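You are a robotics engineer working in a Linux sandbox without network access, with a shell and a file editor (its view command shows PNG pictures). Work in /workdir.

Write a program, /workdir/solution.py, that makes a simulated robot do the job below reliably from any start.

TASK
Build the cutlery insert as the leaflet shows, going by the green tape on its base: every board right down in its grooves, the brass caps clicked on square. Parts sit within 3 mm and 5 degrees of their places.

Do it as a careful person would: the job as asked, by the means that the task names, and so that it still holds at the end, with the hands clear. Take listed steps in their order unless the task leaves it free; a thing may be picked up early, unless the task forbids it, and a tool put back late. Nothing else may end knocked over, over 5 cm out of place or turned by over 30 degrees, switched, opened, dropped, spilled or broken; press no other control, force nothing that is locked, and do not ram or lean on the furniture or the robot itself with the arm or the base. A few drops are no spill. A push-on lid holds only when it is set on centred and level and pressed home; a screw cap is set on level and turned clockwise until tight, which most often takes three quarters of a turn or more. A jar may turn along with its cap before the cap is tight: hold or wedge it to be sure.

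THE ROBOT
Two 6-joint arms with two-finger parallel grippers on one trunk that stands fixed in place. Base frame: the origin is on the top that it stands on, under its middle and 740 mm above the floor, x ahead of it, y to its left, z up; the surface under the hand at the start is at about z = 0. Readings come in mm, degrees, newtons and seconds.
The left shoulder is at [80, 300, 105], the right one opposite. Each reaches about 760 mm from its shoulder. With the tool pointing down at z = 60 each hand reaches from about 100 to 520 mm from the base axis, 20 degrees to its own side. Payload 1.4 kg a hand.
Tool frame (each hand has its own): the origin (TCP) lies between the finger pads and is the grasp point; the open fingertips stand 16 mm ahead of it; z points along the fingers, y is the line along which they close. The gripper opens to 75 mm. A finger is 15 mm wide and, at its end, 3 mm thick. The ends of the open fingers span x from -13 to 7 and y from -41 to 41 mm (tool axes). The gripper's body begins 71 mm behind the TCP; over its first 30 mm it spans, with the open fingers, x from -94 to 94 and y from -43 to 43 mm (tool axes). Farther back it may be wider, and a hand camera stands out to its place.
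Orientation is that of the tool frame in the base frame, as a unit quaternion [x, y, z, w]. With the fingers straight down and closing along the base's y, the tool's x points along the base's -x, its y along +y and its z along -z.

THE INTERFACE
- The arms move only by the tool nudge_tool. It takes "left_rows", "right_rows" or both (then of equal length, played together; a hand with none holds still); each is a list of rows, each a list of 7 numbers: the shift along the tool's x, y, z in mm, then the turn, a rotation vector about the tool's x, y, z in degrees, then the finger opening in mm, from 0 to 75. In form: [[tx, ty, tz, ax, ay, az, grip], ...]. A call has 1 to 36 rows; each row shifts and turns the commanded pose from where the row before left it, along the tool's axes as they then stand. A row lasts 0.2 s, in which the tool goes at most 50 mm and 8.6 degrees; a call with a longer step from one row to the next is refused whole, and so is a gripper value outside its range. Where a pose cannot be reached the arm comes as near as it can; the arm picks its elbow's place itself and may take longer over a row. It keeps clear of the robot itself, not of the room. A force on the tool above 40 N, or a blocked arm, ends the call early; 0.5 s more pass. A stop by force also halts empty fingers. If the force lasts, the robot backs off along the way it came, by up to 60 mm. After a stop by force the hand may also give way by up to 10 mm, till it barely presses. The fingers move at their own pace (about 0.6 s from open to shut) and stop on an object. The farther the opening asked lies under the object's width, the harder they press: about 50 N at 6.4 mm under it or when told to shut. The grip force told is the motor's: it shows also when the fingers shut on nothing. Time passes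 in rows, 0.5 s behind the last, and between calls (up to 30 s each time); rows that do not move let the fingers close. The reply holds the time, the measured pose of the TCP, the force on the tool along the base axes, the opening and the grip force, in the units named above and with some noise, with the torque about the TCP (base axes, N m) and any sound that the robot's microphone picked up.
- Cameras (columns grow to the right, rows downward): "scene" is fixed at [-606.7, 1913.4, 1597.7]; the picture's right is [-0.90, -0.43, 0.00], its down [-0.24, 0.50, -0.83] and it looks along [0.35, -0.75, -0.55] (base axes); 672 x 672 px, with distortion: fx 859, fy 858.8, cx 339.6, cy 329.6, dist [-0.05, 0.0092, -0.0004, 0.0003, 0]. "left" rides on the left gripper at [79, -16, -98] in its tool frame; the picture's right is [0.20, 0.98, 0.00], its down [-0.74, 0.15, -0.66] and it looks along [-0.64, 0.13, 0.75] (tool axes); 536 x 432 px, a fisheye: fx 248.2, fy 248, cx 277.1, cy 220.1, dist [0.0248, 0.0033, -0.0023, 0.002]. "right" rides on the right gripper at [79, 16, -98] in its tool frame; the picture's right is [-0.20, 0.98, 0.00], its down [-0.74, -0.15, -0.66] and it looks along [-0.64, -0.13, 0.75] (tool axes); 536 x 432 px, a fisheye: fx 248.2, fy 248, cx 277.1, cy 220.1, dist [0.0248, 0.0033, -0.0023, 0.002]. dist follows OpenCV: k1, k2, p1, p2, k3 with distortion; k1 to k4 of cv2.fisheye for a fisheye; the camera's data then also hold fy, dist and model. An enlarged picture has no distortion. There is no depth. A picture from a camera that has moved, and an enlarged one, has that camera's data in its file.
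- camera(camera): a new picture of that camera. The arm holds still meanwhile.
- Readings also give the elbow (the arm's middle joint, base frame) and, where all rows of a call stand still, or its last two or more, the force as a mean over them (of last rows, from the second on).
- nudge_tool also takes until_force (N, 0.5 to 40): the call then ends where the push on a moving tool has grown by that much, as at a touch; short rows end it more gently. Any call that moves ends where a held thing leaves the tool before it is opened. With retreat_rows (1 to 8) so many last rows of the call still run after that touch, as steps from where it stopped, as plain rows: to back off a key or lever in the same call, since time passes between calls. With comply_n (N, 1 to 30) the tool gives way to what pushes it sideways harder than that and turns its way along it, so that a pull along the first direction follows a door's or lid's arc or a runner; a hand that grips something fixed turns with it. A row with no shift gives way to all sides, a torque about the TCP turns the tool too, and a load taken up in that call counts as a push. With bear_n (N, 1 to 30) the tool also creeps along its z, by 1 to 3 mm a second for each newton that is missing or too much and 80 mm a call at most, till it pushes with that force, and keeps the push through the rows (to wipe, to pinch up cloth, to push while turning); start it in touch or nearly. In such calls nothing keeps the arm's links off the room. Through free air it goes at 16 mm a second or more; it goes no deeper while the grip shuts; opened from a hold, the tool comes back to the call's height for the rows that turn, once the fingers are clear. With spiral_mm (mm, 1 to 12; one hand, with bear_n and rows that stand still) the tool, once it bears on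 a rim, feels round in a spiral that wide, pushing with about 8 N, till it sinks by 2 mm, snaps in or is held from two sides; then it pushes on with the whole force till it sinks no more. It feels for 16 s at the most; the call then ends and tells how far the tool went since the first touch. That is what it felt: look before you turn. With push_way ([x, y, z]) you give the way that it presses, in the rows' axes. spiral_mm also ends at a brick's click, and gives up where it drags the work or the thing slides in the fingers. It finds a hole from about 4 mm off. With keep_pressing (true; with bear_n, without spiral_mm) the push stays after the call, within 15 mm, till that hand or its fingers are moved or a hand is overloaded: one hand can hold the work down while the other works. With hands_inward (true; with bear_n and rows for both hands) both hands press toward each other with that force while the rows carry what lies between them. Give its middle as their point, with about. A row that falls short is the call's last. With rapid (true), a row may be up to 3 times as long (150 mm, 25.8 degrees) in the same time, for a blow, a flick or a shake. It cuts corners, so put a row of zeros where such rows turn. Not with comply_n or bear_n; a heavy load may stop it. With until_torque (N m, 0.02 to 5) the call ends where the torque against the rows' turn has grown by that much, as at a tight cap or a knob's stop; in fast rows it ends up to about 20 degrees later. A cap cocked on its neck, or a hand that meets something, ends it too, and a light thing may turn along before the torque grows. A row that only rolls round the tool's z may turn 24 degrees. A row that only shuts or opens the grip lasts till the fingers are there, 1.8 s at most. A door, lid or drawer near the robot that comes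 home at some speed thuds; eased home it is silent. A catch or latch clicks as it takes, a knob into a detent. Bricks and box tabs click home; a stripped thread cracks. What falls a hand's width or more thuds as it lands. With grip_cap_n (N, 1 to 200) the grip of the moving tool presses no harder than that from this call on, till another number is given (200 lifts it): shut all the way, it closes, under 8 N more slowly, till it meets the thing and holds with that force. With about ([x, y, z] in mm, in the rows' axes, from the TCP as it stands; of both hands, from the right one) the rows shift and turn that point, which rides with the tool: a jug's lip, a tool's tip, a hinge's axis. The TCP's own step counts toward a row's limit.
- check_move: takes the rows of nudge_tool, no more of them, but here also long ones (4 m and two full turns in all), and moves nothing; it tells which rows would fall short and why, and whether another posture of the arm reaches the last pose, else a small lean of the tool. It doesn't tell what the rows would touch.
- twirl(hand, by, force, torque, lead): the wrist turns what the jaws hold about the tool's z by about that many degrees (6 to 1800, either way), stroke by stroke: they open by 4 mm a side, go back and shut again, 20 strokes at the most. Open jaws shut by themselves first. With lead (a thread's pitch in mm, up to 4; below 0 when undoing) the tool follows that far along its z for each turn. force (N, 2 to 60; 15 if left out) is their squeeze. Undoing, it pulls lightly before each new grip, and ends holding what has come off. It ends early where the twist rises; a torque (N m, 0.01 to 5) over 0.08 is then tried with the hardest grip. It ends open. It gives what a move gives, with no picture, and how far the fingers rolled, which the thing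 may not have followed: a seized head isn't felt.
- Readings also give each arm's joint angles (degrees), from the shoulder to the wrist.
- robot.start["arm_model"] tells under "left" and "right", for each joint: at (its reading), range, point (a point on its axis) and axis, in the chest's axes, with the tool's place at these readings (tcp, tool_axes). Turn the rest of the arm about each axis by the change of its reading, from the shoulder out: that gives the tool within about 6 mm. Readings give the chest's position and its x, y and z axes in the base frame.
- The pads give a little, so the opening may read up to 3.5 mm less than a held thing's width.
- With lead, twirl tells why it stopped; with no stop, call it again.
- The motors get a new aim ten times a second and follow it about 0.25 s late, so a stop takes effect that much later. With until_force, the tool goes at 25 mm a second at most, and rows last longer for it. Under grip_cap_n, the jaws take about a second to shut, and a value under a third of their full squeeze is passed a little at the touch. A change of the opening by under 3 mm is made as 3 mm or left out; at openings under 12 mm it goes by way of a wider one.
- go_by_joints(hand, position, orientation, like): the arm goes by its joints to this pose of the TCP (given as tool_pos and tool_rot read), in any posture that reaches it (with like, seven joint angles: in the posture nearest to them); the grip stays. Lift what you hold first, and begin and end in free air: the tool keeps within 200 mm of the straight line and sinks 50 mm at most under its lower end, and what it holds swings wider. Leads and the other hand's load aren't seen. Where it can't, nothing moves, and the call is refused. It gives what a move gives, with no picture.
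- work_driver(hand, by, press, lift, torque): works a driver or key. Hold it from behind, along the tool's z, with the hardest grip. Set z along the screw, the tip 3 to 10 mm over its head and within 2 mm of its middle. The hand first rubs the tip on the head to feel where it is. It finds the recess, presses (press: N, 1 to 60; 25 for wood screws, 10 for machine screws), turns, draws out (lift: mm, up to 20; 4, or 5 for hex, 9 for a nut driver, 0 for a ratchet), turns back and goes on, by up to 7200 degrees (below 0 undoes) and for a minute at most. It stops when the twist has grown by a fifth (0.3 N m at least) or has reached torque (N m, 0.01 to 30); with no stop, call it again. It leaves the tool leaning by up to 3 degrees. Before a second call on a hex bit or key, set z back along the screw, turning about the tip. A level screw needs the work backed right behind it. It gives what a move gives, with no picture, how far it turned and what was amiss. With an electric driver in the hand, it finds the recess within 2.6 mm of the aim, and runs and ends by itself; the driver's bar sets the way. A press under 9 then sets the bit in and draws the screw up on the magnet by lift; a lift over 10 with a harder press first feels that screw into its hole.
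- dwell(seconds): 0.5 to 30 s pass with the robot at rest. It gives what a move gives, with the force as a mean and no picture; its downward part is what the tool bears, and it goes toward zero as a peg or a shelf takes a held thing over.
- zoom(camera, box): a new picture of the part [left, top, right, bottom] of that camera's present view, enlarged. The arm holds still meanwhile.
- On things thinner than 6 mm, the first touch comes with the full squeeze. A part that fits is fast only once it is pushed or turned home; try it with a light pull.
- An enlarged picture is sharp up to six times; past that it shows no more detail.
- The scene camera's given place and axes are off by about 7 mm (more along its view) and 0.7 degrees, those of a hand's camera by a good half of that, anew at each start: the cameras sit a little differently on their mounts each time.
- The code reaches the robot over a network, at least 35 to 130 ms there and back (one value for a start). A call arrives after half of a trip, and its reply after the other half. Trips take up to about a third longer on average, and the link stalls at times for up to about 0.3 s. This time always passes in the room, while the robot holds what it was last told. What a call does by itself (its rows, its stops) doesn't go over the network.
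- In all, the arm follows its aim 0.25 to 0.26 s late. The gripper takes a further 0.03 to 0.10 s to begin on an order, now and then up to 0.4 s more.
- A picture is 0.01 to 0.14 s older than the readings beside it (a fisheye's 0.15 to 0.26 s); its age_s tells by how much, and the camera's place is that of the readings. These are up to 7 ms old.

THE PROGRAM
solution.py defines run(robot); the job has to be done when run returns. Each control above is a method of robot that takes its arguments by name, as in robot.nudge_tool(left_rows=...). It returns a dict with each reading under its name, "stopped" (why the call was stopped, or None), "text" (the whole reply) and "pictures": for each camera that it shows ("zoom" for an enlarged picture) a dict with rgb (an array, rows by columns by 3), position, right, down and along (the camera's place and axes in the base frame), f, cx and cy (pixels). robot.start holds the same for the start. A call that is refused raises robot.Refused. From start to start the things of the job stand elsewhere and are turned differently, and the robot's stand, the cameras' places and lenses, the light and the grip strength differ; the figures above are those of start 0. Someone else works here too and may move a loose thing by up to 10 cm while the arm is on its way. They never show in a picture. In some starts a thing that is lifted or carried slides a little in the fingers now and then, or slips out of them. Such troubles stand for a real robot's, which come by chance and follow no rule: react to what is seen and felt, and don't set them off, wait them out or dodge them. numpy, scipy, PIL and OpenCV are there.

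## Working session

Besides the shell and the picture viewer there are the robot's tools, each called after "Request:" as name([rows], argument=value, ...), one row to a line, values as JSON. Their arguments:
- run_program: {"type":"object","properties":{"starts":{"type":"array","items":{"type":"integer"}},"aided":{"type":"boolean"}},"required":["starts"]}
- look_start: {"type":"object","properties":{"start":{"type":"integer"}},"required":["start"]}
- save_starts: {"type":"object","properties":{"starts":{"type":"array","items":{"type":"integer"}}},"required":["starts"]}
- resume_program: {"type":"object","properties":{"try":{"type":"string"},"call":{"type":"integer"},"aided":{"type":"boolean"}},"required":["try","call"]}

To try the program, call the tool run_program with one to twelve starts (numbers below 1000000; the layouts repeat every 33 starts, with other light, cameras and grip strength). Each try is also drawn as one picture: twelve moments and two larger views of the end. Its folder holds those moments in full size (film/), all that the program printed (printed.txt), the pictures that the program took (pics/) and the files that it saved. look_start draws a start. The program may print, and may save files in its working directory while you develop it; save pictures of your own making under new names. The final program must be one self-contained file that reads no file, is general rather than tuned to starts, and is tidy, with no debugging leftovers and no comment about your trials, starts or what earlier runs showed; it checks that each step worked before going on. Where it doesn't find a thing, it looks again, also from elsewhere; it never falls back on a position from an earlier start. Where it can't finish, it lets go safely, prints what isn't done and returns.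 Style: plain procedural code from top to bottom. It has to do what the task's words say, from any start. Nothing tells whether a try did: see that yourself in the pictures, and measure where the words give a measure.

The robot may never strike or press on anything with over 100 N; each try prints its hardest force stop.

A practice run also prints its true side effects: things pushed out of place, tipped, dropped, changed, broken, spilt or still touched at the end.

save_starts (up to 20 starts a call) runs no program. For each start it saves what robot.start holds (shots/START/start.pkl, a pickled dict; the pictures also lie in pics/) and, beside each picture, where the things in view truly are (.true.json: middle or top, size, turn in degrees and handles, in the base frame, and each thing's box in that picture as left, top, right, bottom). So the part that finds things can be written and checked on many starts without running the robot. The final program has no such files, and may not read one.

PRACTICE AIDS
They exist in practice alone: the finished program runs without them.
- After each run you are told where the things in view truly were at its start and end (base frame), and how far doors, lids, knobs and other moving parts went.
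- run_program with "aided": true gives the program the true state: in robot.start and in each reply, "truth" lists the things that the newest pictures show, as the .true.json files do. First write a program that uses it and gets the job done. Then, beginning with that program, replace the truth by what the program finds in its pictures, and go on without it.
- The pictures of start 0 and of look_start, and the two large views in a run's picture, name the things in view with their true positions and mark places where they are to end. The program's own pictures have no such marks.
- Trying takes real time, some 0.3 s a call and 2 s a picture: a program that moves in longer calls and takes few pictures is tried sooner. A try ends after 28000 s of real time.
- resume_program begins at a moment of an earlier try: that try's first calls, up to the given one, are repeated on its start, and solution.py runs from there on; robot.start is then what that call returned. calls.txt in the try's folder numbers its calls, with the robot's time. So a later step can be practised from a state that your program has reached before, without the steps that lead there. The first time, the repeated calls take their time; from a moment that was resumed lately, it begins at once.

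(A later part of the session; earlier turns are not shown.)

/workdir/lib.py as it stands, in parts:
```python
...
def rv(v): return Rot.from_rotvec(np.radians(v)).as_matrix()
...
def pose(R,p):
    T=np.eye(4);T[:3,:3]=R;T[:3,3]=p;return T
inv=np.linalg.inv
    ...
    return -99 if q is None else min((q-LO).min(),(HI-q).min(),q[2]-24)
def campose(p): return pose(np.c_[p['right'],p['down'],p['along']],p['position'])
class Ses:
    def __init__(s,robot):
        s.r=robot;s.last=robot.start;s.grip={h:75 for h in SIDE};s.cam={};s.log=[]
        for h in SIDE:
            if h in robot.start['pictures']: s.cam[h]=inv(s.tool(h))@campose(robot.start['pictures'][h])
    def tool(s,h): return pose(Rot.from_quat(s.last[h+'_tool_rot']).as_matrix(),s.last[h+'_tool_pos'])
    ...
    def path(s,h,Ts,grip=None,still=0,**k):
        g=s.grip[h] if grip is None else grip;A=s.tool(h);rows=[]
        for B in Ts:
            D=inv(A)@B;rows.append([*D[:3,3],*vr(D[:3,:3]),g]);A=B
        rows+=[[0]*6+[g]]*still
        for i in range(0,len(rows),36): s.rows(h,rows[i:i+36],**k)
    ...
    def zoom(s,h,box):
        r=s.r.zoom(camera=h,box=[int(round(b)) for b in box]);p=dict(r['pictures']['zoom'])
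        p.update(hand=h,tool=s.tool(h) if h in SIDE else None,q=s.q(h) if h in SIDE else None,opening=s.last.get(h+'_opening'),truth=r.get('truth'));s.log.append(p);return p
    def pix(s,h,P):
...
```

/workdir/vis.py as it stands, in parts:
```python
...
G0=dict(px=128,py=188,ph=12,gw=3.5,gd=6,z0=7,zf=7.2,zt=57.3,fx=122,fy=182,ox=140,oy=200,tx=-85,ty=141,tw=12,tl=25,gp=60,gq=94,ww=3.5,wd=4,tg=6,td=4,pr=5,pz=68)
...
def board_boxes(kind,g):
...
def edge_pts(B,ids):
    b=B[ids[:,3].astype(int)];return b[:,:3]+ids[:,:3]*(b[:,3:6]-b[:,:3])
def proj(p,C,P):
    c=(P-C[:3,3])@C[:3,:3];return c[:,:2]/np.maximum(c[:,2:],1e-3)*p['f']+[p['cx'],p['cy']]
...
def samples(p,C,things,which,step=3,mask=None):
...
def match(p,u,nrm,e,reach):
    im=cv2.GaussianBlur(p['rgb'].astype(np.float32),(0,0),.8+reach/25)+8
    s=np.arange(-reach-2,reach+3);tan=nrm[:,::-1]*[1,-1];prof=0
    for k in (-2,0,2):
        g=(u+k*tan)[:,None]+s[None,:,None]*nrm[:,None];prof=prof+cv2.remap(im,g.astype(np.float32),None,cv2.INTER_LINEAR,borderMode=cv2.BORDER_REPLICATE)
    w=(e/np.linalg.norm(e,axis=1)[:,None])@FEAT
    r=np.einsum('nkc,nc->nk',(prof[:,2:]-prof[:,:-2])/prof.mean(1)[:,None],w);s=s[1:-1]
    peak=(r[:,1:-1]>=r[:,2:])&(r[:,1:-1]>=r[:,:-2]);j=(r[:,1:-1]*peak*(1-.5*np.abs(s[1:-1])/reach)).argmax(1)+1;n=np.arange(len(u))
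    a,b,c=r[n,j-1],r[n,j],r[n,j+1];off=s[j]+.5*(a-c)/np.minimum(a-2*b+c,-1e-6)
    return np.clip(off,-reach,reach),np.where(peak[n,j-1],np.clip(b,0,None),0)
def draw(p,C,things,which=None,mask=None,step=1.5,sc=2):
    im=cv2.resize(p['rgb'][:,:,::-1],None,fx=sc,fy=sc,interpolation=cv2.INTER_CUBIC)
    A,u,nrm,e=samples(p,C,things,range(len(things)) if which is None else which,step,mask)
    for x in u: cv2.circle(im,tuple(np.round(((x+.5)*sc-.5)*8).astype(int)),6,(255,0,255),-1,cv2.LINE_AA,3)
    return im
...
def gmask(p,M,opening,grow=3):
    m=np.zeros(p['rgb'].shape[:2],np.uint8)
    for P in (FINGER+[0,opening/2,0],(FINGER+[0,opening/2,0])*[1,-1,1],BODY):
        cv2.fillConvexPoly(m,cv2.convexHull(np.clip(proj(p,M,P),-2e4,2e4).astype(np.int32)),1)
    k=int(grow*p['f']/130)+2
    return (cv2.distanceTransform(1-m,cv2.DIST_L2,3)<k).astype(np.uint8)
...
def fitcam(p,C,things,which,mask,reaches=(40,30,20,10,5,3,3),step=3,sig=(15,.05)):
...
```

```bash
cd /workdir
mkdir -p src; cat > src/10_head.py <<'E'
"""Builds the cutlery insert: four walls, three dividers, seven slats and four brass caps.

The hand cameras find every part. Edge models of the parts are fitted to enlarged pictures, which
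calibrates the arms against the base, guides each grasp and lines a held part up with its grooves.
Lengths are in mm, angles in degrees; poses are 4 x 4 matrices in the robot's base frame.
"""
import itertools
from types import SimpleNamespace

import cv2
import numpy as np
from numpy.linalg import inv, norm
from scipy import ndimage
from scipy.spatial.transform import Rotation

W = SimpleNamespace()   # what is known of the robot and the bench during a run


class Trouble(Exception):
    """A step did not work as planned."""


# ---------------------------------------------------------------- poses

def turn(x=0.0, y=0.0, z=0.0):
    """Pose that turns by a rotation vector."""
    T = np.eye(4)
    T[:3, :3] = cv2.Rodrigues(np.radians([x, y, z]))[0]
    return T


def shift(x=0.0, y=0.0, z=0.0):
    T = np.eye(4)
    T[:3, 3] = x, y, z
    return T


def twist(v):
    """Pose from three shifts and a rotation vector."""
    return shift(*v[:3]) @ turn(*v[3:])


def untwist(T):
    return np.r_[T[:3, 3], np.degrees(Rotation.from_matrix(T[:3, :3]).as_rotvec())]


def apply(T, points):
    return np.asarray(points, float) @ T[:3, :3].T + T[:3, 3]


def heading(T):
    return np.degrees(np.arctan2(T[1, 0], T[0, 0]))


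def upright(x, y, z, yaw):
    return shift(x, y, z) @ turn(z=yaw)


def between(A, B, share):
    T = A @ turn(*untwist(inv(A) @ B)[3:] * share)
    T[:3, 3] += (B - A)[:3, 3] * share
    return T


def pointing(x, y, z, yaw, pitch=0.0, roll=0.0):
    """Tool pose, fingers down, camera looking along yaw; pitch leans the fingers that way too."""
    return upright(x, y, z, yaw) @ turn(y=180 - pitch) @ turn(x=roll)


# ---------------------------------------------------------------- the arms

SIDE = {"left": 1, "right": -1}
LINKS = np.array([264.0, 252.3, 74.0])
ELBOW_BEND = 13.76
WRIST = np.array([-44.0, 0.0, -166.3])      # wrist centre in the tool frame
JOINT_LOW = np.array([-148.0, -88.0, 24.0, -88.0, 2.0, -118.0])
JOINT_HIGH = np.array([173.0, 118.0, 175.0, 88.0, 178.0, 118.0])


def forward(hand, q):
    side = SIDE[hand]
    slopes = np.radians([q[1], q[1] + q[2] - ELBOW_BEND, q[1] + q[2] + q[3]])
    return (shift(*W.shoulder[hand]) @ turn(z=-side * q[0])
            @ shift(20 + np.sin(slopes) @ LINKS, 0, np.cos(slopes) @ LINKS) @ turn(y=np.degrees(slopes[2]))
            @ turn(x=side * (90 - q[4])) @ turn(z=-side * q[5]) @ shift(*-WRIST))


def inverse(hand, T):
    """Joint angles for a tool pose; a pose out of reach gives an elbow angle below its range."""
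    side = SIDE[hand]
    wrist = apply(T, WRIST) - W.shoulder[hand]
    swing = np.degrees(np.arctan2(wrist[1], wrist[0]))
    R = turn(z=-swing)[:3, :3] @ T[:3, :3]
    slope = np.arctan2(R[0, 2], R[2, 2]) % (2 * np.pi)
    out = np.hypot(wrist[0], wrist[1]) - 20 - LINKS[2] * np.sin(slope)
    up = wrist[2] - LINKS[2] * np.cos(slope)
    cosine = (out ** 2 + up ** 2 - LINKS[0] ** 2 - LINKS[1] ** 2) / (2 * LINKS[0] * LINKS[1])
    bend = np.arccos(np.clip(cosine, -1, 1))
    upper = np.arctan2(out, up) - np.arctan2(LINKS[1] * np.sin(bend), LINKS[0] + LINKS[1] * np.cos(bend))
    upper, elbow = np.degrees(upper), np.degrees(bend) + ELBOW_BEND
    return np.array([-side * swing, upper, elbow, np.degrees(slope) - upper - elbow,
                     90 + side * np.degrees(np.arcsin(np.clip(R[1, 2], -1, 1))),
                     -side * np.degrees(np.arctan2(R[1, 0], R[1, 1]))])


def joints(hand):
    return np.delete(W.reading[hand + "_joint angles"], 2)


def read_pose(hand):
    T = shift(*W.reading[hand + "_tool_pos"])
    T[:3, :3] = Rotation.from_quat(W.reading[hand + "_tool_rot"]).as_matrix()
    return T


def arm_errors(hand, state=None):
    """The calibrated joint offsets of an arm and the shift of its camera."""
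    errors = (W.state if state is None else state)[3:].reshape(2, 12)[int(hand == "right")]
    return errors[:6], twist(errors[6:])


def true_camera(hand, q, given, state=None):
    offsets, slip = arm_errors(hand, state)
    return forward(hand, q + offsets) @ inv(forward(hand, q)) @ given @ slip


def tool(hand):
    """Where the fingers truly are."""
    return true_camera(hand, joints(hand), read_pose(hand) @ W.mount[hand]) @ inv(W.camera[hand])


def joints_for(hand, T):
    """The joint readings at which the fingers are truly at T."""
    offsets, slip = arm_errors(hand)
    return inverse(hand, T @ W.camera[hand] @ inv(W.mount[hand] @ slip)) - offsets


def leeway(hand, T):
    """Degrees left to the nearest joint limit."""
    q = joints_for(hand, T)
    return min((q - JOINT_LOW).min(), (JOINT_HIGH - q).min())
E
cat > src/20_parts.py <<'E'


# ---------------------------------------------------------------- the parts, as sets of boxes

MAT, FELT, OAK, WALNUT, BEECH, BRASS, TAPE = range(7)
COLOURS = np.log([[108, 138, 130], [155, 165, 192], [222, 175, 112], [135, 88, 70], [235, 215, 182],
                  [175, 142, 40], [55, 170, 85]])
FEATURES = np.array([[1 / 6, 1 / 6, 1 / 6], [1, -1, 0], [0, -1, 1]])    # brightness, red and blue of a log colour
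FLOOR = 7.0                 # top of the base plate
POST_X, POST_Y, POST_TOP = 128.0, 188.0, FLOOR + 50
ROW, COLUMN = 60.0, 94.0    # pitch of the grooves
SIZE = {"long wall": (363, 12, 50), "short wall": (243, 12, 50), "divider": (251, 12, 46),
        "slat": (89, 6, 46), "cap": (28, 28, 12)}
MATERIAL = {"long wall": OAK, "short wall": OAK, "divider": WALNUT, "slat": BEECH, "cap": BRASS}


def box(xs, ys, zs, material, sharp=True):
    return [min(xs), min(ys), min(zs), max(xs), max(ys), max(zs), material, sharp]


def base_boxes():
    """The base, its long sides along y and its tape towards -x and +y."""
    boxes = [box((-140, 140), (-200, 200), (0, FLOOR), OAK), box((-122, 122), (-182, 182), (6, FLOOR + 0.2), FELT),
             box((-97, -73), (116, 166), (6, FLOOR + 0.3), TAPE)]
    for sx, sy in itertools.product((1, -1), repeat=2):
        for xs, ys in (((3.5, 12), (-12, 12)), ((-12, 12), (3.5, 12)), ((-6, 12), (-6, 12)), ((-12, -3.5), (-12, -3.5))):
            boxes.append(box(sx * np.add(POST_X, xs), sy * np.add(POST_Y, ys), (FLOOR, POST_TOP), OAK))
        boxes.append(box(sx * np.add(POST_X, (-5, 5)), sy * np.add(POST_Y, (-5, 5)), (FLOOR, POST_TOP + 8), BEECH, False))
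    return boxes


def part_boxes(kind):
    """A part with its origin in the middle of its top, x along it; a wall has its grooves towards +y."""
    length, _, height = SIZE[kind]
    material = MATERIAL[kind]
    if kind == "cap":
        return [box((-14, 14), (-14, 14), (-12, -1.5), BRASS), box((-12.5, 12.5), (-12.5, 12.5), (-12, 0), BRASS)]
    if kind == "slat":
        return [box((-44.5, 44.5), (-3, 3), (-40, 0), BEECH), box((-43, 43), (-1.5, 1.5), (-46, -40), BEECH, False)]
    pitch = COLUMN if kind == "long wall" else ROW
    shoulder = length / 2 - (4 if kind == "divider" else 6)
    cuts = [-shoulder] + [k * pitch + d for k in (-1, 0, 1) for d in (-3.5, 3.5)] + [shoulder]
    web = (-2 if kind == "divider" else -6, 2)
    boxes = [box(cuts[i:i + 2], web if i % 2 else (-6, 6), (-height, 0), material) for i in range(7)]
    return boxes + [box((s * shoulder, s * length / 2), (-3, 3), (6 - height, 0), material) for s in (1, -1)]


def edge_points(boxes):
    """Points on the sharp edges of the boxes: place, direction and the length each stands for."""
    rows = {}
    for b in boxes[boxes[:, 7] > 0]:
        for axis, i, j in itertools.product(range(3), (0, 1), (0, 1)):
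            length = b[3 + axis] - b[axis]
            count = int(length / (1.4 if length < 13 else 2.5 if length < 30 else 5))
            for k in range(count if length > 2.6 else 0):
                share = np.roll([(k + 0.5) / count, i, j], axis)
                point = b[:3] + share * (b[3:6] - b[:3])
                if norm(point - b[:3]) > 0:
                    rows[tuple(point.round(1))] = [*point, *np.eye(3)[axis], length / count]
    rows = np.array(list(rows.values()))
    filled = 0
    for a, b in itertools.product((0.1, -0.1), repeat=2):
        probe = (rows[:, :3] + a * np.roll(rows[:, 3:6], 1, 1) + b * np.roll(rows[:, 3:6], 2, 1))[:, None]
        filled = filled + ((probe > boxes[:, :3]) & (probe < boxes[:, 3:6])).all(2).any(1)
    return rows[filled % 2 == 1]


BOXES = {kind: np.array(part_boxes(kind), float) for kind in SIZE}
BOXES["base"] = np.array(base_boxes(), float)
EDGES = {kind: edge_points(boxes) for kind, boxes in BOXES.items()}
BOUNDS = {kind: np.r_[boxes[:, :3].min(0), boxes[:, 3:6].max(0)] for kind, boxes in BOXES.items()}


def corners(kind):
    return np.array(list(itertools.product(*BOUNDS[kind].reshape(2, 3).T)))
E
cat > src/30_vision.py <<'E'


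# ---------------------------------------------------------------- pictures and edge fitting

FINGER = np.array([(5, 0, 17), (5, 3, 17), (-6, 0, 17), (-6, 3, 17), (5, 25, -44), (5, 25, -58), (5, 0, -58),
                   (-75, 0, -58), (-75, 25, -58)], float)
PALM = np.array([*itertools.product((-80, 3), (-62, 62), (-57, -100)), (-16, 30, -150), (-16, -30, -150)], float)
WIDE = (0.0, -0.45, 1.1)    # windows of a hand camera: middle and half width, as tangents
NEAR = (0.0, -0.75, 0.65)


def given_camera(picture):
    T = shift(*picture["position"])
    T[:3, :3] = Rotation.from_matrix(np.c_[picture["right"], picture["down"], picture["along"]]).as_matrix()
    return T


def project(view, points):
    local = (points - view.pose[:3, 3]) @ view.pose[:3, :3]
    return local[..., :2] / np.maximum(local[..., 2:], 1e-3) * view.f + view.centre


def rays(view, pixels):
    return np.c_[(pixels - view.centre) / view.f, np.ones(len(pixels))] @ view.pose[:3, :3].T


def fisheye_pixel(hand, x, y):
    lens = W.robot.start["pictures"][hand]
    angle = np.arctan(np.hypot(x, y)) + 1e-9
    return np.array([lens["cx"], lens["cy"]]) + (lens["f"] * angle * (1 + lens["dist"][0] * angle ** 2)
                                                 / np.tan(angle) * np.array([x, y]))


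def shoot(hand, window):
    """An enlarged picture from a hand's camera, with its calibrated pose and a mask of the gripper."""
    x, y, half = window
    (left, a), (right, b) = fisheye_pixel(hand, x - half, y), fisheye_pixel(hand, x + half, y)
    rows, columns = W.robot.start["pictures"][hand]["rgb"].shape[:2]
    row = int(np.clip((a + b) / 2, 5, rows - 5))
    left = int(np.clip(left, 0, columns - 20))
    frame = [left, row - 5, int(np.clip(right, left + 20, columns)), row + 5]
    picture = W.robot.zoom(camera=hand, box=frame)["pictures"]["zoom"]
    view = SimpleNamespace(hand=hand, rgb=picture["rgb"], f=picture["f"], centre=np.array([picture["cx"], picture["cy"]]),
                           joints=joints(hand), given=given_camera(picture), pose=W.camera[hand])
    free = np.ones(view.rgb.shape[:2], np.uint8)
    finger = FINGER + [0, W.reading[hand + "_opening"] / 2, 0]
    for solid in (finger, finger * [1, -1, 1], PALM):
        cv2.fillConvexPoly(free, cv2.convexHull(np.clip(project(view, solid), -2e4, 2e4).astype(np.int32)), 0)
    view.free = cv2.distanceTransform(free, cv2.DIST_L2, 3) > 3 + view.f / 90
    view.pose = true_camera(hand, view.joints, view.given)
    return view


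def window_on(hand, points, margin):
    """The window that shows these points from where the hand is."""
    local = apply(inv(tool(hand) @ W.camera[hand]), points)
    tangents = np.clip(local[:, :2] / np.maximum(local[:, 2:], 10), (-1.4, -1.6), (1.4, 0.7))
    low, high = tangents.min(0), tangents.max(0)
    return (*(low + high) / 2, (high - low).max() / 2 + margin / max(local[:, 2].mean(), 60))


def box_hits(origin, directions, boxes):
    with np.errstate(divide="ignore", invalid="ignore"):
        a = (boxes[:, :3] - origin) / directions[:, None]
        b = (boxes[:, 3:6] - origin) / directions[:, None]
    entries = np.minimum(a, b)
    entry = entries.max(2)
    return np.where((entry <= np.maximum(a, b).min(2)) & (entry > 0), entry, np.inf), entries


def cast(view, pixels, scene):
    """Depth, expected log colour and index in the scene of what these pixels show."""
    eye, directions = view.pose[:3, 3], rays(view, pixels)
    depth = np.full(len(pixels), np.inf)
    colour = np.tile(COLOURS[MAT], (len(pixels), 1))
    owner = np.full(len(pixels), -1)
    for index, (kind, T) in enumerate(scene):
        origin, local = apply(inv(T), eye), directions @ T[:3, :3]
        near = np.flatnonzero(box_hits(origin, local, BOUNDS[kind][None])[0][:, 0] < depth)
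        if len(near):
            hits, entries = box_hits(origin, local[near], BOXES[kind])
            first, each = hits.argmin(1), np.arange(len(near))
            front = hits[each, first] < depth[near]
            near, first, each = near[front], first[front], each[front]
            shade = (kind != "cap") * 0.35 * (1 - np.abs(T[2, entries[each, first].argmax(1)]))
            depth[near], owner[near] = hits[each, first], index
            colour[near] = COLOURS[BOXES[kind][first, 6].astype(int)] - shade[:, None]
    return depth, colour, owner


def in_view(view, pixels, border=5):
    size = len(view.rgb)
    cells = np.clip(pixels, 0, size - 1).astype(int)
    return ((pixels > border) & (pixels < size - 1 - border)).all(-1) & view.free[cells[..., 1], cells[..., 0]]


def visible_edges(view, things, others):
    """The things' edge points that should show: place, direction, pixel, normal, colour step and weight."""
    scene = things + others
    points = np.vstack([apply(T, EDGES[kind][:, :3]) for kind, T in things])
    steps = np.vstack([EDGES[kind][:, 3:6] * EDGES[kind][:, 6:] @ T[:3, :3].T for kind, T in things])
    pixels = project(view, points)
    keep = np.flatnonzero(in_view(view, pixels))
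    keep = keep[cast(view, pixels[keep], scene)[0] > (points[keep] - view.pose[:3, 3]) @ view.pose[:3, 2] - 0.3]
    points, steps, pixels = points[keep], steps[keep], pixels[keep]
    along = project(view, points + steps) - pixels
    length = norm(along, axis=1) + 1e-6
    normals = along[:, ::-1] * [-1, 1] / length[:, None]
    change = (cast(view, pixels + 1.5 * normals, scene)[1] - cast(view, pixels - 1.5 * normals, scene)[1]) @ FEATURES.T
    contrast = norm(change, axis=1)
    keep = contrast > 0.1
    return SimpleNamespace(points=points[keep], pixels=pixels[keep], normals=normals[keep],
                           channels=(change[keep] / contrast[keep, None]) @ FEATURES, contrast=contrast[keep],
                           weights=np.minimum(length[keep] / 4, 1))


def edge_profiles(view, edges, reach):
    """How much the picture changes in the expected way, from -reach to reach pixels across each edge point."""
    image = cv2.GaussianBlur(view.rgb.astype(np.float32), (0, 0), 0.7 + reach / 30) + 8
    across = np.arange(-reach - 1, reach + 2)[:, None] * edges.normals[:, None]
    colours = 0
    for step in (-1.5, 0, 1.5):
        grid = (edges.pixels + step * edges.normals[:, ::-1] * [1, -1])[:, None] + across
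        colours = colours + cv2.remap(image, grid.astype(np.float32), None, cv2.INTER_LINEAR, borderMode=cv2.BORDER_REPLICATE)
    level = ndimage.uniform_filter1d(colours, 9, axis=1, mode="nearest")[:, 1:-1]
    return np.einsum("nkc,nc->nk", (colours[:, 2:] - colours[:, :-2]) / level, edges.channels) * (1 + reach / 30)


def edge_offsets(view, edges, reach):
    """Distance in pixels from each edge point to the best edge in the picture, and that edge's strength (0 to 1)."""
    profiles = edge_profiles(view, edges, reach + 1)
    before, middle, after = profiles[:, :-2], profiles[:, 1:-1], profiles[:, 2:]
    offsets = np.arange(-reach, reach + 1)
    peaks = middle * ((middle >= before) & (middle >= after))
    at = np.arange(len(peaks)), (peaks * (1 - 0.5 * np.abs(offsets) / reach)).argmax(1)
    fine = 0.5 * (before[at] - after[at]) / np.minimum(before[at] - 2 * middle[at] + after[at], -1e-6)
    return offsets[at[1]] + np.clip(fine, -1, 1), np.clip(peaks[at] / (0.03 + 0.15 * edges.contrast), 0, 1)


def edge_slopes(view, edges, frame):
    """Pixels that each edge point moves along its normal for a twist of the things about the frame."""
    local = (edges.points - view.pose[:3, 3]) @ view.pose[:3, :3]
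    slope = np.c_[edges.normals, -(edges.normals * local[:, :2]).sum(1) / local[:, 2]] * view.f / local[:, 2:]
    slope = slope @ view.pose[:3, :3].T @ frame[:3, :3]
    return np.c_[slope, np.radians(np.cross(apply(inv(frame), edges.points), slope))]


def fit(views, things, others, frame, spread, reaches):
    """Moves the things as one, with the frame, until their edges lie on those in the pictures.

    spread is the doubt about the frame's pose (six deviations or a covariance) and reaches are the shrinking
    search ranges in mm. Gives the frame's pose, its covariance and the share of the edges that were found."""
    prior = inv(spread if np.ndim(spread) == 2 else np.diag(np.square(spread, dtype=float)))
    found = SimpleNamespace(pose=frame, cov=inv(prior), share=0.0, count=0.0)
    for reach in reaches:
        moved = [(kind, found.pose @ inv(frame) @ T) for kind, T in things]
        rows = []
        for view in views:
            edges = visible_edges(view, moved, others)
            if len(edges.points) > 3:
                slopes = edge_slopes(view, edges, found.pose)
                span = int(np.clip(reach * np.median(norm(slopes[:, :3], axis=1)), 3, 45))
                offsets, strength = edge_offsets(view, edges, span)
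                rows.append(np.c_[slopes, offsets, strength, edges.weights, np.full(len(offsets), span)])
        if not rows:
            return SimpleNamespace(pose=frame, cov=inv(prior), share=0.0, count=0.0)
        rows = np.vstack(rows)
        slopes, (offsets, strength, weights, span) = rows[:, :6], rows[:, 6:].T
        away, step = untwist(inv(frame) @ found.pose), np.zeros(6)
        for width in (1.0, 0.6, 0.4, 0.3, 0.2, 0.2):
            misfit = (offsets - slopes @ step) / np.maximum(width * span, 1.0)
            trust = weights * strength ** 2 / (1 + misfit ** 2) ** 2 / (span / 2) ** 2
            information = slopes.T @ (slopes * trust[:, None]) + prior
            step = np.linalg.solve(information, slopes.T @ (trust * offsets) - prior @ away)
        agree = (np.abs(offsets - slopes @ step) < np.maximum(1.5, 0.6 * norm(slopes[:, :3], axis=1))) & (strength > 0.4)
        found = SimpleNamespace(pose=found.pose @ twist(step), cov=inv(information),
                                share=weights @ agree / weights.sum(), count=weights @ agree)
    return found


def carried_doubt(spread, source, frame):
    """Covariance, about the frame, of a pose error with this spread about the source."""
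    T = inv(frame) @ source
    carry = np.kron(np.eye(2), T[:3, :3])
    carry[:3, 3:] = np.radians(np.cross(T[:3, 3], T[:3, :3].T).T)
    return carry @ np.diag(np.square(spread)) @ carry.T
E
cat > build.sh <<'E'
cd /workdir; cat src/*.py > main.py
E
sh build.sh; python3 -c "
import time;t=time.time()
import main;print({k:len(v) for k,v in main.EDGES.items()},time.time()-t)"
cat > /tmp/m.py <<'E'
import sys;sys.path.insert(0,'/workdir')
from lib import *
out=[]
for i in range(20):
    s=pickle.load(open(f'shots/{i}/start.pkl','rb'))
    for h in SIDE:
        p=s['pictures'][h];T=pose(Rot.from_quat(s[h+'_tool_rot']).as_matrix(),s[h+'_tool_pos']);M=inv(T)@campose(p)
        K=np.array([[p['f'],0,p['cx']],[0,p['fy'],p['cy']],[0,0,1]]);tips=[]
        for sg in (1,-1):
            c=(inv(M)@[4,sg*38.75,16,1])[:3];u=cv2.fisheye.projectPoints(c[None,None],np.zeros(3),np.zeros(3),K,p['dist'])[0][0,0]
            tips.append(cv2.resize(cv2.getRectSubPix(p['rgb'][:,:,::-1].copy(),(25,25),tuple(u)),(75,75),interpolation=cv2.INTER_CUBIC));tips[-1][37,:,2]=255;tips[-1][:,37,2]=255
        out.append(np.vstack(tips))
cv2.imwrite('/tmp/a.png',np.vstack([np.hstack(out[0::2]),np.hstack(out[1::2])]))
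E
python3 /tmp/m.py
```

```text
{'long wall': 656, 'short wall': 560, 'divider': 680, 'slat': 116, 'cap': 160, 'base': 1578} 0.6963675022125244
```

View /tmp/a.png

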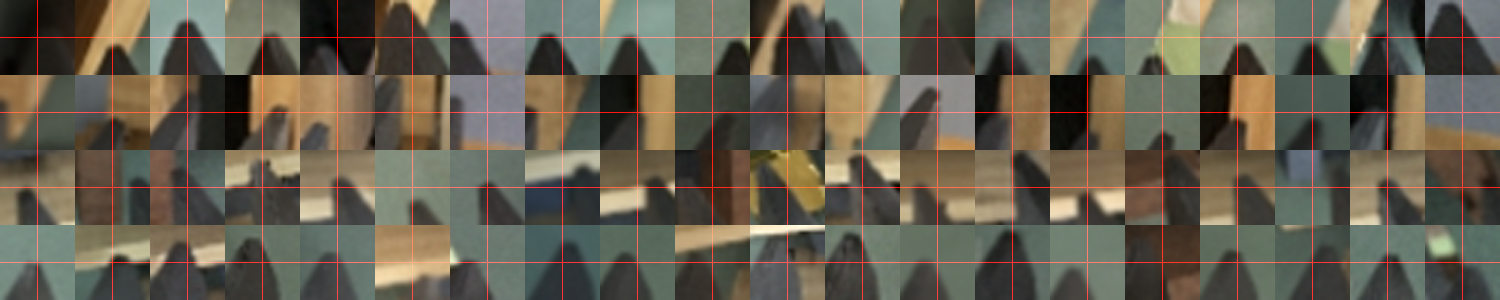

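```bash
cd /workdir; cat > src/40_motion.py <<'E'


# ---------------------------------------------------------------- moving

def drive(hand, aims, opening=None, still=0, **options):
    """Plays commanded poses, one a row, and then some rows at rest. Gives the reason of a stop, if any."""
    W.opening[hand] = W.opening[hand] if opening is None else float(opening)
    rows = []
    for aim in aims:
        step = untwist(inv(W.aim[hand]) @ aim)
        count = int(max(norm(step[:3]) / 45, norm(step[3:]) / 8)) + 1
        poses = [between(W.aim[hand], aim, k / count) for k in range(count + 1)]
        rows += [untwist(inv(A) @ B).tolist() + [W.opening[hand]] for A, B in zip(poses, poses[1:])]
        W.aim[hand] = aim
    rows += [[0.0] * 6 + [W.opening[hand]]] * still
    for first in range(0, len(rows), 36):
        W.reading = W.robot.nudge_tool(**{hand + "_rows": rows[first:first + 36]}, **options)
        if W.reading["stopped"]:
            W.aim[hand] = forward(hand, inverse(hand, read_pose(hand)) + W.lag[hand])
            return W.reading["stopped"]
    return None


def aim_for(hand, T):
    """The command that brings the fingers to T."""
    return forward(hand, np.clip(joints_for(hand, T) + W.lag[hand], JOINT_LOW - [0, 0, 6, 0, 0, 0], JOINT_HIGH))


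def note_lag(hand):
    """In free air: remembers how far the joints rest from their command."""
    W.lag[hand] = inverse(hand, W.aim[hand]) - inverse(hand, read_pose(hand))


def setup(robot):
    W.robot, W.reading = robot, robot.start
    W.state = np.zeros(27)
    W.shoulder, W.mount, W.camera, W.aim, W.lag, W.opening = {}, {}, {}, {}, {}, {}
    for hand in SIDE:
        model = robot.start["arm_model"][hand]
        W.shoulder[hand] = np.add(robot.start["chest position"], [*model["point"][0][:2], model["point"][1][2]])
        W.mount[hand] = inv(read_pose(hand)) @ given_camera(robot.start["pictures"][hand])
        W.camera[hand], W.aim[hand] = W.mount[hand], read_pose(hand)
        W.lag[hand], W.opening[hand] = np.zeros(6), 75.0


def anchor(hand, T):
    """Goes to a pose by the joints, which makes the commanded pose known."""
    aim = aim_for(hand, T)
    W.reading = W.robot.go_by_joints(hand=hand, position=aim[:3, 3].tolist(),
                                     orientation=Rotation.from_matrix(aim[:3, :3]).as_quat().tolist())
    W.aim[hand] = aim
    drive(hand, [], still=1)
    note_lag(hand)
E
sh build.sh; cat > solution.py <<'E'
import sys; sys.path.insert(0,'/workdir')
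from main import *
np.set_printoptions(precision=2,suppress=True,linewidth=200)
def run(robot):
    setup(robot);h='right';rng=np.random.default_rng(1)
    anchor(h,pointing(330,-300,150,0,15));print(W.lag[h]);print(W.reading['text'][:0])
    for T0 in (pointing(330,-60,125,0,5),pointing(400,-100,125,90,15)):
        drive(h,[between(W.aim[h],aim_for(h,T0),k/10) for k in range(1,11)],still=2);print('arrive',untwist(inv(T0)@tool(h)));note_lag(h);print(W.lag[h])
        for mode in ('plain','still','above','dither'):
            E=[];lag0=W.lag[h].copy()
            for i in range(10):
                T=T0@twist(rng.normal(0,1,6)*[2,2,2,.4,.4,.4]);A=aim_for(h,T)
                if mode=='plain': drive(h,[A])
                if mode=='still': drive(h,[A],still=3)
                if mode=='above': drive(h,[shift(z=10)@A,shift(z=10)@A,shift(z=6)@A,shift(z=3)@A,A],still=2)
                if mode=='dither':
                    q=inverse(h,A);drive(h,[forward(h,q+a*np.array([.5,.5,-.7,1,1,1])) for a in (1,-.8,.6,-.4,.25,-.12,0)],still=2)
                E.append(untwist(inv(T)@tool(h)))
            print(mode,'mean',np.mean(E,0),'sd',np.std(E,0))
        for i in range(5):
            drive(h,[],still=1);print(untwist(inv(T)@tool(h)))
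E
```

```text
(no output)
```

Request:
run_program(starts=[2,14])

```text
start 2: the program ran to its end; ended at 152 s after 94 calls; force stops 0; side effects: none; picture: runs/008_start2/film.png
truly, at the start (base frame, mm): long oak wall middle [365.0, 312.0, 29.0], turned 0.0 degrees; short oak wall middle [320.0, 398.0, 29.0], turned 0.0 degrees; long oak wall middle [365.0, 355.0, 29.0], turned 0.0 degrees; short oak wall middle [320.0, 441.0, 29.0], turned 0.0 degrees; walnut divider middle [320.0, 484.0, 27.0], turned 0.0 degrees; walnut divider middle [320.0, -212.0, 27.0], turned 0.0 degrees; walnut divider middle [320.0, -255.0, 27.0], turned 0.0 degrees; beech slat middle [210.0, -345.0, 27.0], turned -90.0 degrees; beech slat middle [254.0, -345.0, 27.0], turned -90.0 degrees; beech slat middle [298.0, -345.0, 27.0], turned -90.0 degrees; beech slat middle [342.0, -345.0, 27.0], turned -90.0 degrees; beech slat middle [386.0, -345.0, 27.0], turned -90.0 degrees; beech slat middle [430.0, -345.0, 27.0], turned -90.0 degrees; beech slat middle [474.0, -345.0, 27.0], turned -90.0 degrees; brass corner cap middle [618.0, 404.0, 6.0], turned -142.0 degrees; brass corner cap middle [431.0, 535.0, 6.0], turned -57.0 degrees
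truly, at the end (base frame, mm): long oak wall middle [365.0, 312.0, 29.0], turned 0.0 degrees; short oak wall middle [320.0, 398.0, 29.0], turned 0.0 degrees; long oak wall middle [365.0, 355.0, 29.0], turned 0.0 degrees; short oak wall middle [320.0, 441.0, 29.0], turned 0.0 degrees; walnut divider middle [320.0, 484.0, 27.0], turned 0.0 degrees; walnut divider middle [320.0, -212.0, 27.0], turned 0.0 degrees; walnut divider middle [320.0, -255.0, 27.0], turned 0.0 degrees; beech slat middle [210.0, -345.0, 27.0], turned -90.0 degrees; beech slat middle [254.0, -345.0, 27.0], turned -90.0 degrees; beech slat middle [298.0, -345.0, 27.0], turned -90.0 degrees; beech slat middle [342.0, -345.0, 27.0], turned -90.0 degrees; beech slat middle [386.0, -345.0, 27.0], turned -90.0 degrees; beech slat middle [430.0, -345.0, 27.0], turned -90.0 degrees; beech slat middle [474.0, -345.0, 27.0], turned -90.0 degrees; brass corner cap middle [618.0, 404.0, 6.0], turned -142.0 degrees; brass corner cap middle [431.0, 535.0, 6.0], turned -57.0 degrees
[ 0.19 -0.15 -0.02 -0.12  0.27  0.15]

arrive [-0.59  1.1  -0.95 -0.34 -0.84  0.13]
[-0.    0.48 -0.61  0.7  -0.   -0.12]
plain mean [ 0.7  -0.24  0.16  0.4   0.45 -0.02] sd [0.68 0.7  1.01 0.23 0.33 0.14]
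still mean [ 0.29 -0.14  0.24  0.29  0.49 -0.16] sd [0.71 0.49 1.53 0.2  0.29 0.15]
above mean [ 0.41 -0.42  0.43  0.52  0.64 -0.18] sd [0.48 0.53 0.95 0.12 0.18 0.15]
dither mean [-0.1  -0.49  0.84  0.39  0.5  -0.14] sd [0.43 0.43 0.67 0.12 0.12 0.13]
[ 0.86 -0.51  0.37  0.24  0.7  -0.04]
[ 0.86 -0.51  0.37  0.24  0.7  -0.04]
[ 0.76 -0.51  0.38  0.24  0.7  -0.04]
[ 0.76 -0.51  0.38  0.24  0.7  -0.04]
[ 0.76 -0.51  0.38  0.24  0.7  -0.04]
arrive [-0.15  0.3  -0.17 -0.16  0.21  0.02]
[-0.08  0.26 -0.24  0.31 -0.11 -0.16]
plain mean [ 1.15  0.37  0.94 -0.31  0.05  0.07] sd [0.88 0.62 1.21 0.2  0.29 0.13]
still mean [ 0.7   0.24  0.28 -0.29 -0.03 -0.03] sd [1.   0.99 1.76 0.35 0.26 0.12]
above mean [ 1.33  0.64  0.98 -0.53  0.05  0.01] sd [0.49 0.39 1.32 0.24 0.21 0.18]
dither mean [ 1.34  1.36  1.36 -0.37 -0.02 -0.04] sd [0.3  0.39 0.67 0.08 0.1  0.09]
[ 0.59  1.56  1.54 -0.41  0.06 -0.1 ]
[ 0.59  1.56  1.54 -0.41  0.06 -0.1 ]
[ 0.59  1.56  1.54 -0.41  0.06 -0.1 ]
[ 0.59  1.56  1.54 -0.41  0.06 -0.1 ]
[ 0.56  1.56  1.45 -0.41  0.06 -0.1 ]

start 14: the program ran to its end; ended at 149 s after 94 calls; force stops 0; side effects: none; picture: runs/008_start14/film.png
truly, at the start (base frame, mm): long oak wall middle [365.0, 212.0, 29.0], turned 0.0 degrees; short oak wall middle [320.0, 298.0, 29.0], turned 0.0 degrees; long oak wall middle [365.0, 255.0, 29.0], turned 0.0 degrees; short oak wall middle [320.0, 341.0, 29.0], turned 0.0 degrees; walnut divider middle [469.0, 470.0, 23.0], turned 0.0 degrees; walnut divider middle [320.0, -312.0, 27.0], turned 0.0 degrees; walnut divider middle [320.0, -355.0, 27.0], turned 0.0 degrees; beech slat middle [210.0, -445.0, 27.0], turned -90.0 degrees; beech slat middle [254.0, -445.0, 27.0], turned -90.0 degrees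; beech slat middle [298.0, -445.0, 27.0], turned -90.0 degrees; beech slat middle [342.0, -445.0, 27.0], turned -90.0 degrees; beech slat middle [386.0, -445.0, 27.0], turned -90.0 degrees; beech slat middle [430.0, -445.0, 27.0], turned -90.0 degrees; beech slat middle [474.0, -445.0, 27.0], turned -90.0 degrees; brass corner cap middle [663.0, 208.0, 6.0], turned -133.0 degrees; brass corner cap middle [503.0, 404.0, 6.0], turned -98.0 degrees
truly, at the end (base frame, mm): long oak wall middle [365.0, 212.0, 29.0], turned 0.0 degrees; short oak wall middle [320.0, 298.0, 29.0], turned 0.0 degrees; long oak wall middle [365.0, 255.0, 29.0], turned 0.0 degrees; short oak wall middle [320.0, 341.0, 29.0], turned 0.0 degrees; walnut divider middle [469.0, 470.0, 23.0], turned 0.0 degrees; walnut divider middle [320.0, -312.0, 27.0], turned 0.0 degrees; walnut divider middle [320.0, -355.0, 27.0], turned 0.0 degrees; beech slat middle [210.0, -445.0, 27.0], turned -90.0 degrees; beech slat middle [254.0, -445.0, 27.0], turned -90.0 degrees; beech slat middle [298.0, -445.0, 27.0], turned -90.0 degrees; brass corner cap middle [663.0, 208.0, 6.0], turned -133.0 degrees; brass corner cap middle [503.0, 404.0, 6.0], turned -98.0 degrees; brass corner cap middle [619.0, -354.0, 6.0], turned -140.0 degrees; insert base middle [340.0, -50.0, 33.0], turned -90.0 degrees; leaflet middle [643.0, -56.0, 133.0], turned -98.0 degrees
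[ 0.04 -0.28  0.12 -0.14  0.11 -0.09]

arrive [-1.43  0.1  -1.38 -0.12 -0.84 -0.22]
[-0.06  0.16 -0.08  0.36 -0.33  0.08]
plain mean [ 1.07 -0.18  0.64 -0.04  0.56  0.15] sd [1.02 0.77 1.27 0.22 0.41 0.17]
still mean [ 0.83  0.02  0.83 -0.04  0.7   0.15] sd [0.74 0.43 1.63 0.14 0.35 0.17]
above mean [ 1.47 -0.28  0.53  0.24  0.7   0.06] sd [0.58 0.35 1.13 0.15 0.2  0.13]
dither mean [1.4  0.12 1.44 0.15 0.66 0.1 ] sd [0.36 0.36 0.65 0.09 0.15 0.11]
[1.49 0.5  1.81 0.03 0.81 0.32]
[1.49 0.5  1.81 0.03 0.7  0.32]
[1.49 0.5  1.81 0.03 0.7  0.32]
[1.49 0.5  1.81 0.03 0.7  0.32]
[1.49 0.5  1.81 0.03 0.7  0.32]
arrive [-0.44  1.3   1.46 -0.12 -0.11  0.34]
[-0.17  0.28 -0.56  0.7  -0.18 -0.37]
plain mean [ 0.15  0.08  0.18 -0.47 -0.04 -0.02] sd [0.76 0.55 1.47 0.24 0.32 0.12]
still mean [ 0.28  0.52 -0.38 -0.37  0.01 -0.08] sd [0.94 0.41 1.88 0.3  0.23 0.16]
above mean [ 0.86  0.8   0.39 -0.71  0.16  0.02] sd [0.4  0.51 0.87 0.2  0.18 0.16]
dither mean [ 0.95  1.52  0.42 -0.49  0.11 -0.14] sd [0.47 0.36 0.87 0.18 0.07 0.14]
[ 1.57  1.76  0.56 -0.71  0.06  0.1 ]
[ 1.54  1.76  0.46 -0.71  0.06  0.1 ]
[ 1.54  1.76  0.46 -0.71  0.06  0.1 ]
[ 1.45  1.76  0.49 -0.71  0.06  0.1 ]
[ 1.45  1.76  0.49 -0.71  0.06  0.1 ]
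```

```bash
cd /workdir
sed -i 's/^FLOOR = 7.0 /FLOOR = 8.0 /' src/20_parts.py
cat > /tmp/m.py <<'E'
import sys,time;sys.path.insert(0,'/workdir')
from vis import *
L=pickle.load(open('runs/005_start2/log.pkl','rb'))
L=[L[i] for i in (0,3,5,9,15,16)]
g=dict(G0)
def TH(g): return [(pose(rv([0,0,y]),p),board_boxes(k,g)) for k,p,y in [('long',(365,312,54),0),('long',(365,355,54),0),('short',(320,398,54),0),('short',(320,441,54),180),('div',(320,484,50),0),('div',(320,-212,50),0),('div',(320,-255,50),0)]+[('slat',(210+44*i,-345,50),90) for i in range(7)]]+[(pose(np.eye(3),(340,50,1)),base_boxes(g))]
Cs=[campose(p) for p in L];ms=[gmask(p,inv(p['tool'])@campose(p),75) for p in L]
keys=['gp','gq','ww','wd','tg','td']
for it in range(5):
    th=TH(g);H=np.eye(len(keys))*.01;b=np.zeros(len(keys));st=[];al=range(len(th))
    for i,p in enumerate(L):
        Cs[i],fr,sd,X=fitcam(p,Cs[i],th,[len(th)-1] if it<1 else al,ms[i],(40,30,20,10,6) if it<1 else (12,8,4),step=1.5)
        st.append(fr)
        C=Cs[i];A,u,nrm,e=samples(p,C,th,al,1.5,ms[i]);off,s=match(p,u,nrm,e,6 if it<3 else 3);w=np.clip(s/.08,0,1)**2/(1+(off/(3 if it<3 else 1))**2)**2
        Jg=[]
        for k in keys:
            g2=dict(g);g2[k]+=.1;P=A[:,:3].copy()
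            for j,(T,B) in enumerate(TH(g2)):
                m=A[:,11]==j;P[m]=edge_pts(B,A[m,6:11])@T[:3,:3].T+T[:3,3]
            Jg.append(((proj(p,C,P)-u)*nrm).sum(1)/.1)
        Jr=np.array(Jg).T;H+=Jr.T@(Jr*w[:,None]);b+=Jr.T@(w*off)
    x=np.linalg.solve(H,b)*(it>0)
    for k,v in zip(keys,x): g[k]+=v
    print(np.round(st,2),{k:round(float(g[k]),2) for k in keys})
ims=[draw(L[i],Cs[i],th,sc=1,mask=ms[i],step=3) for i in range(6)]
cv2.imwrite('/tmp/a.png',np.vstack([np.hstack(ims[:3]),np.hstack(ims[3:])]))
E
time python3 /tmp/m.py
```

```text
[0.97 0.87 0.89 0.88 0.91 0.8 ] {'gp': 60.0, 'gq': 94.0, 'ww': 3.5, 'wd': 4.0, 'tg': 6.0, 'td': 4.0}
[0.86 0.81 0.88 0.89 0.67 0.69] {'gp': 60.01, 'gq': 93.93, 'ww': 3.59, 'wd': 4.06, 'tg': 5.16, 'td': 3.79}
[0.86 0.8  0.88 0.88 0.67 0.69] {'gp': 60.02, 'gq': 93.88, 'ww': 3.61, 'wd': 4.08, 'tg': 4.66, 'td': 3.66}
[0.86 0.8  0.88 0.87 0.67 0.69] {'gp': 60.02, 'gq': 93.85, 'ww': 3.62, 'wd': 4.09, 'tg': 4.78, 'td': 3.64}
[0.86 0.8  0.88 0.87 0.67 0.69] {'gp': 60.01, 'gq': 93.83, 'ww': 3.62, 'wd': 4.1, 'tg': 4.86, 'td': 3.63}
real	0m12.383s
user	0m11.811s
sys	0m0.727s
```

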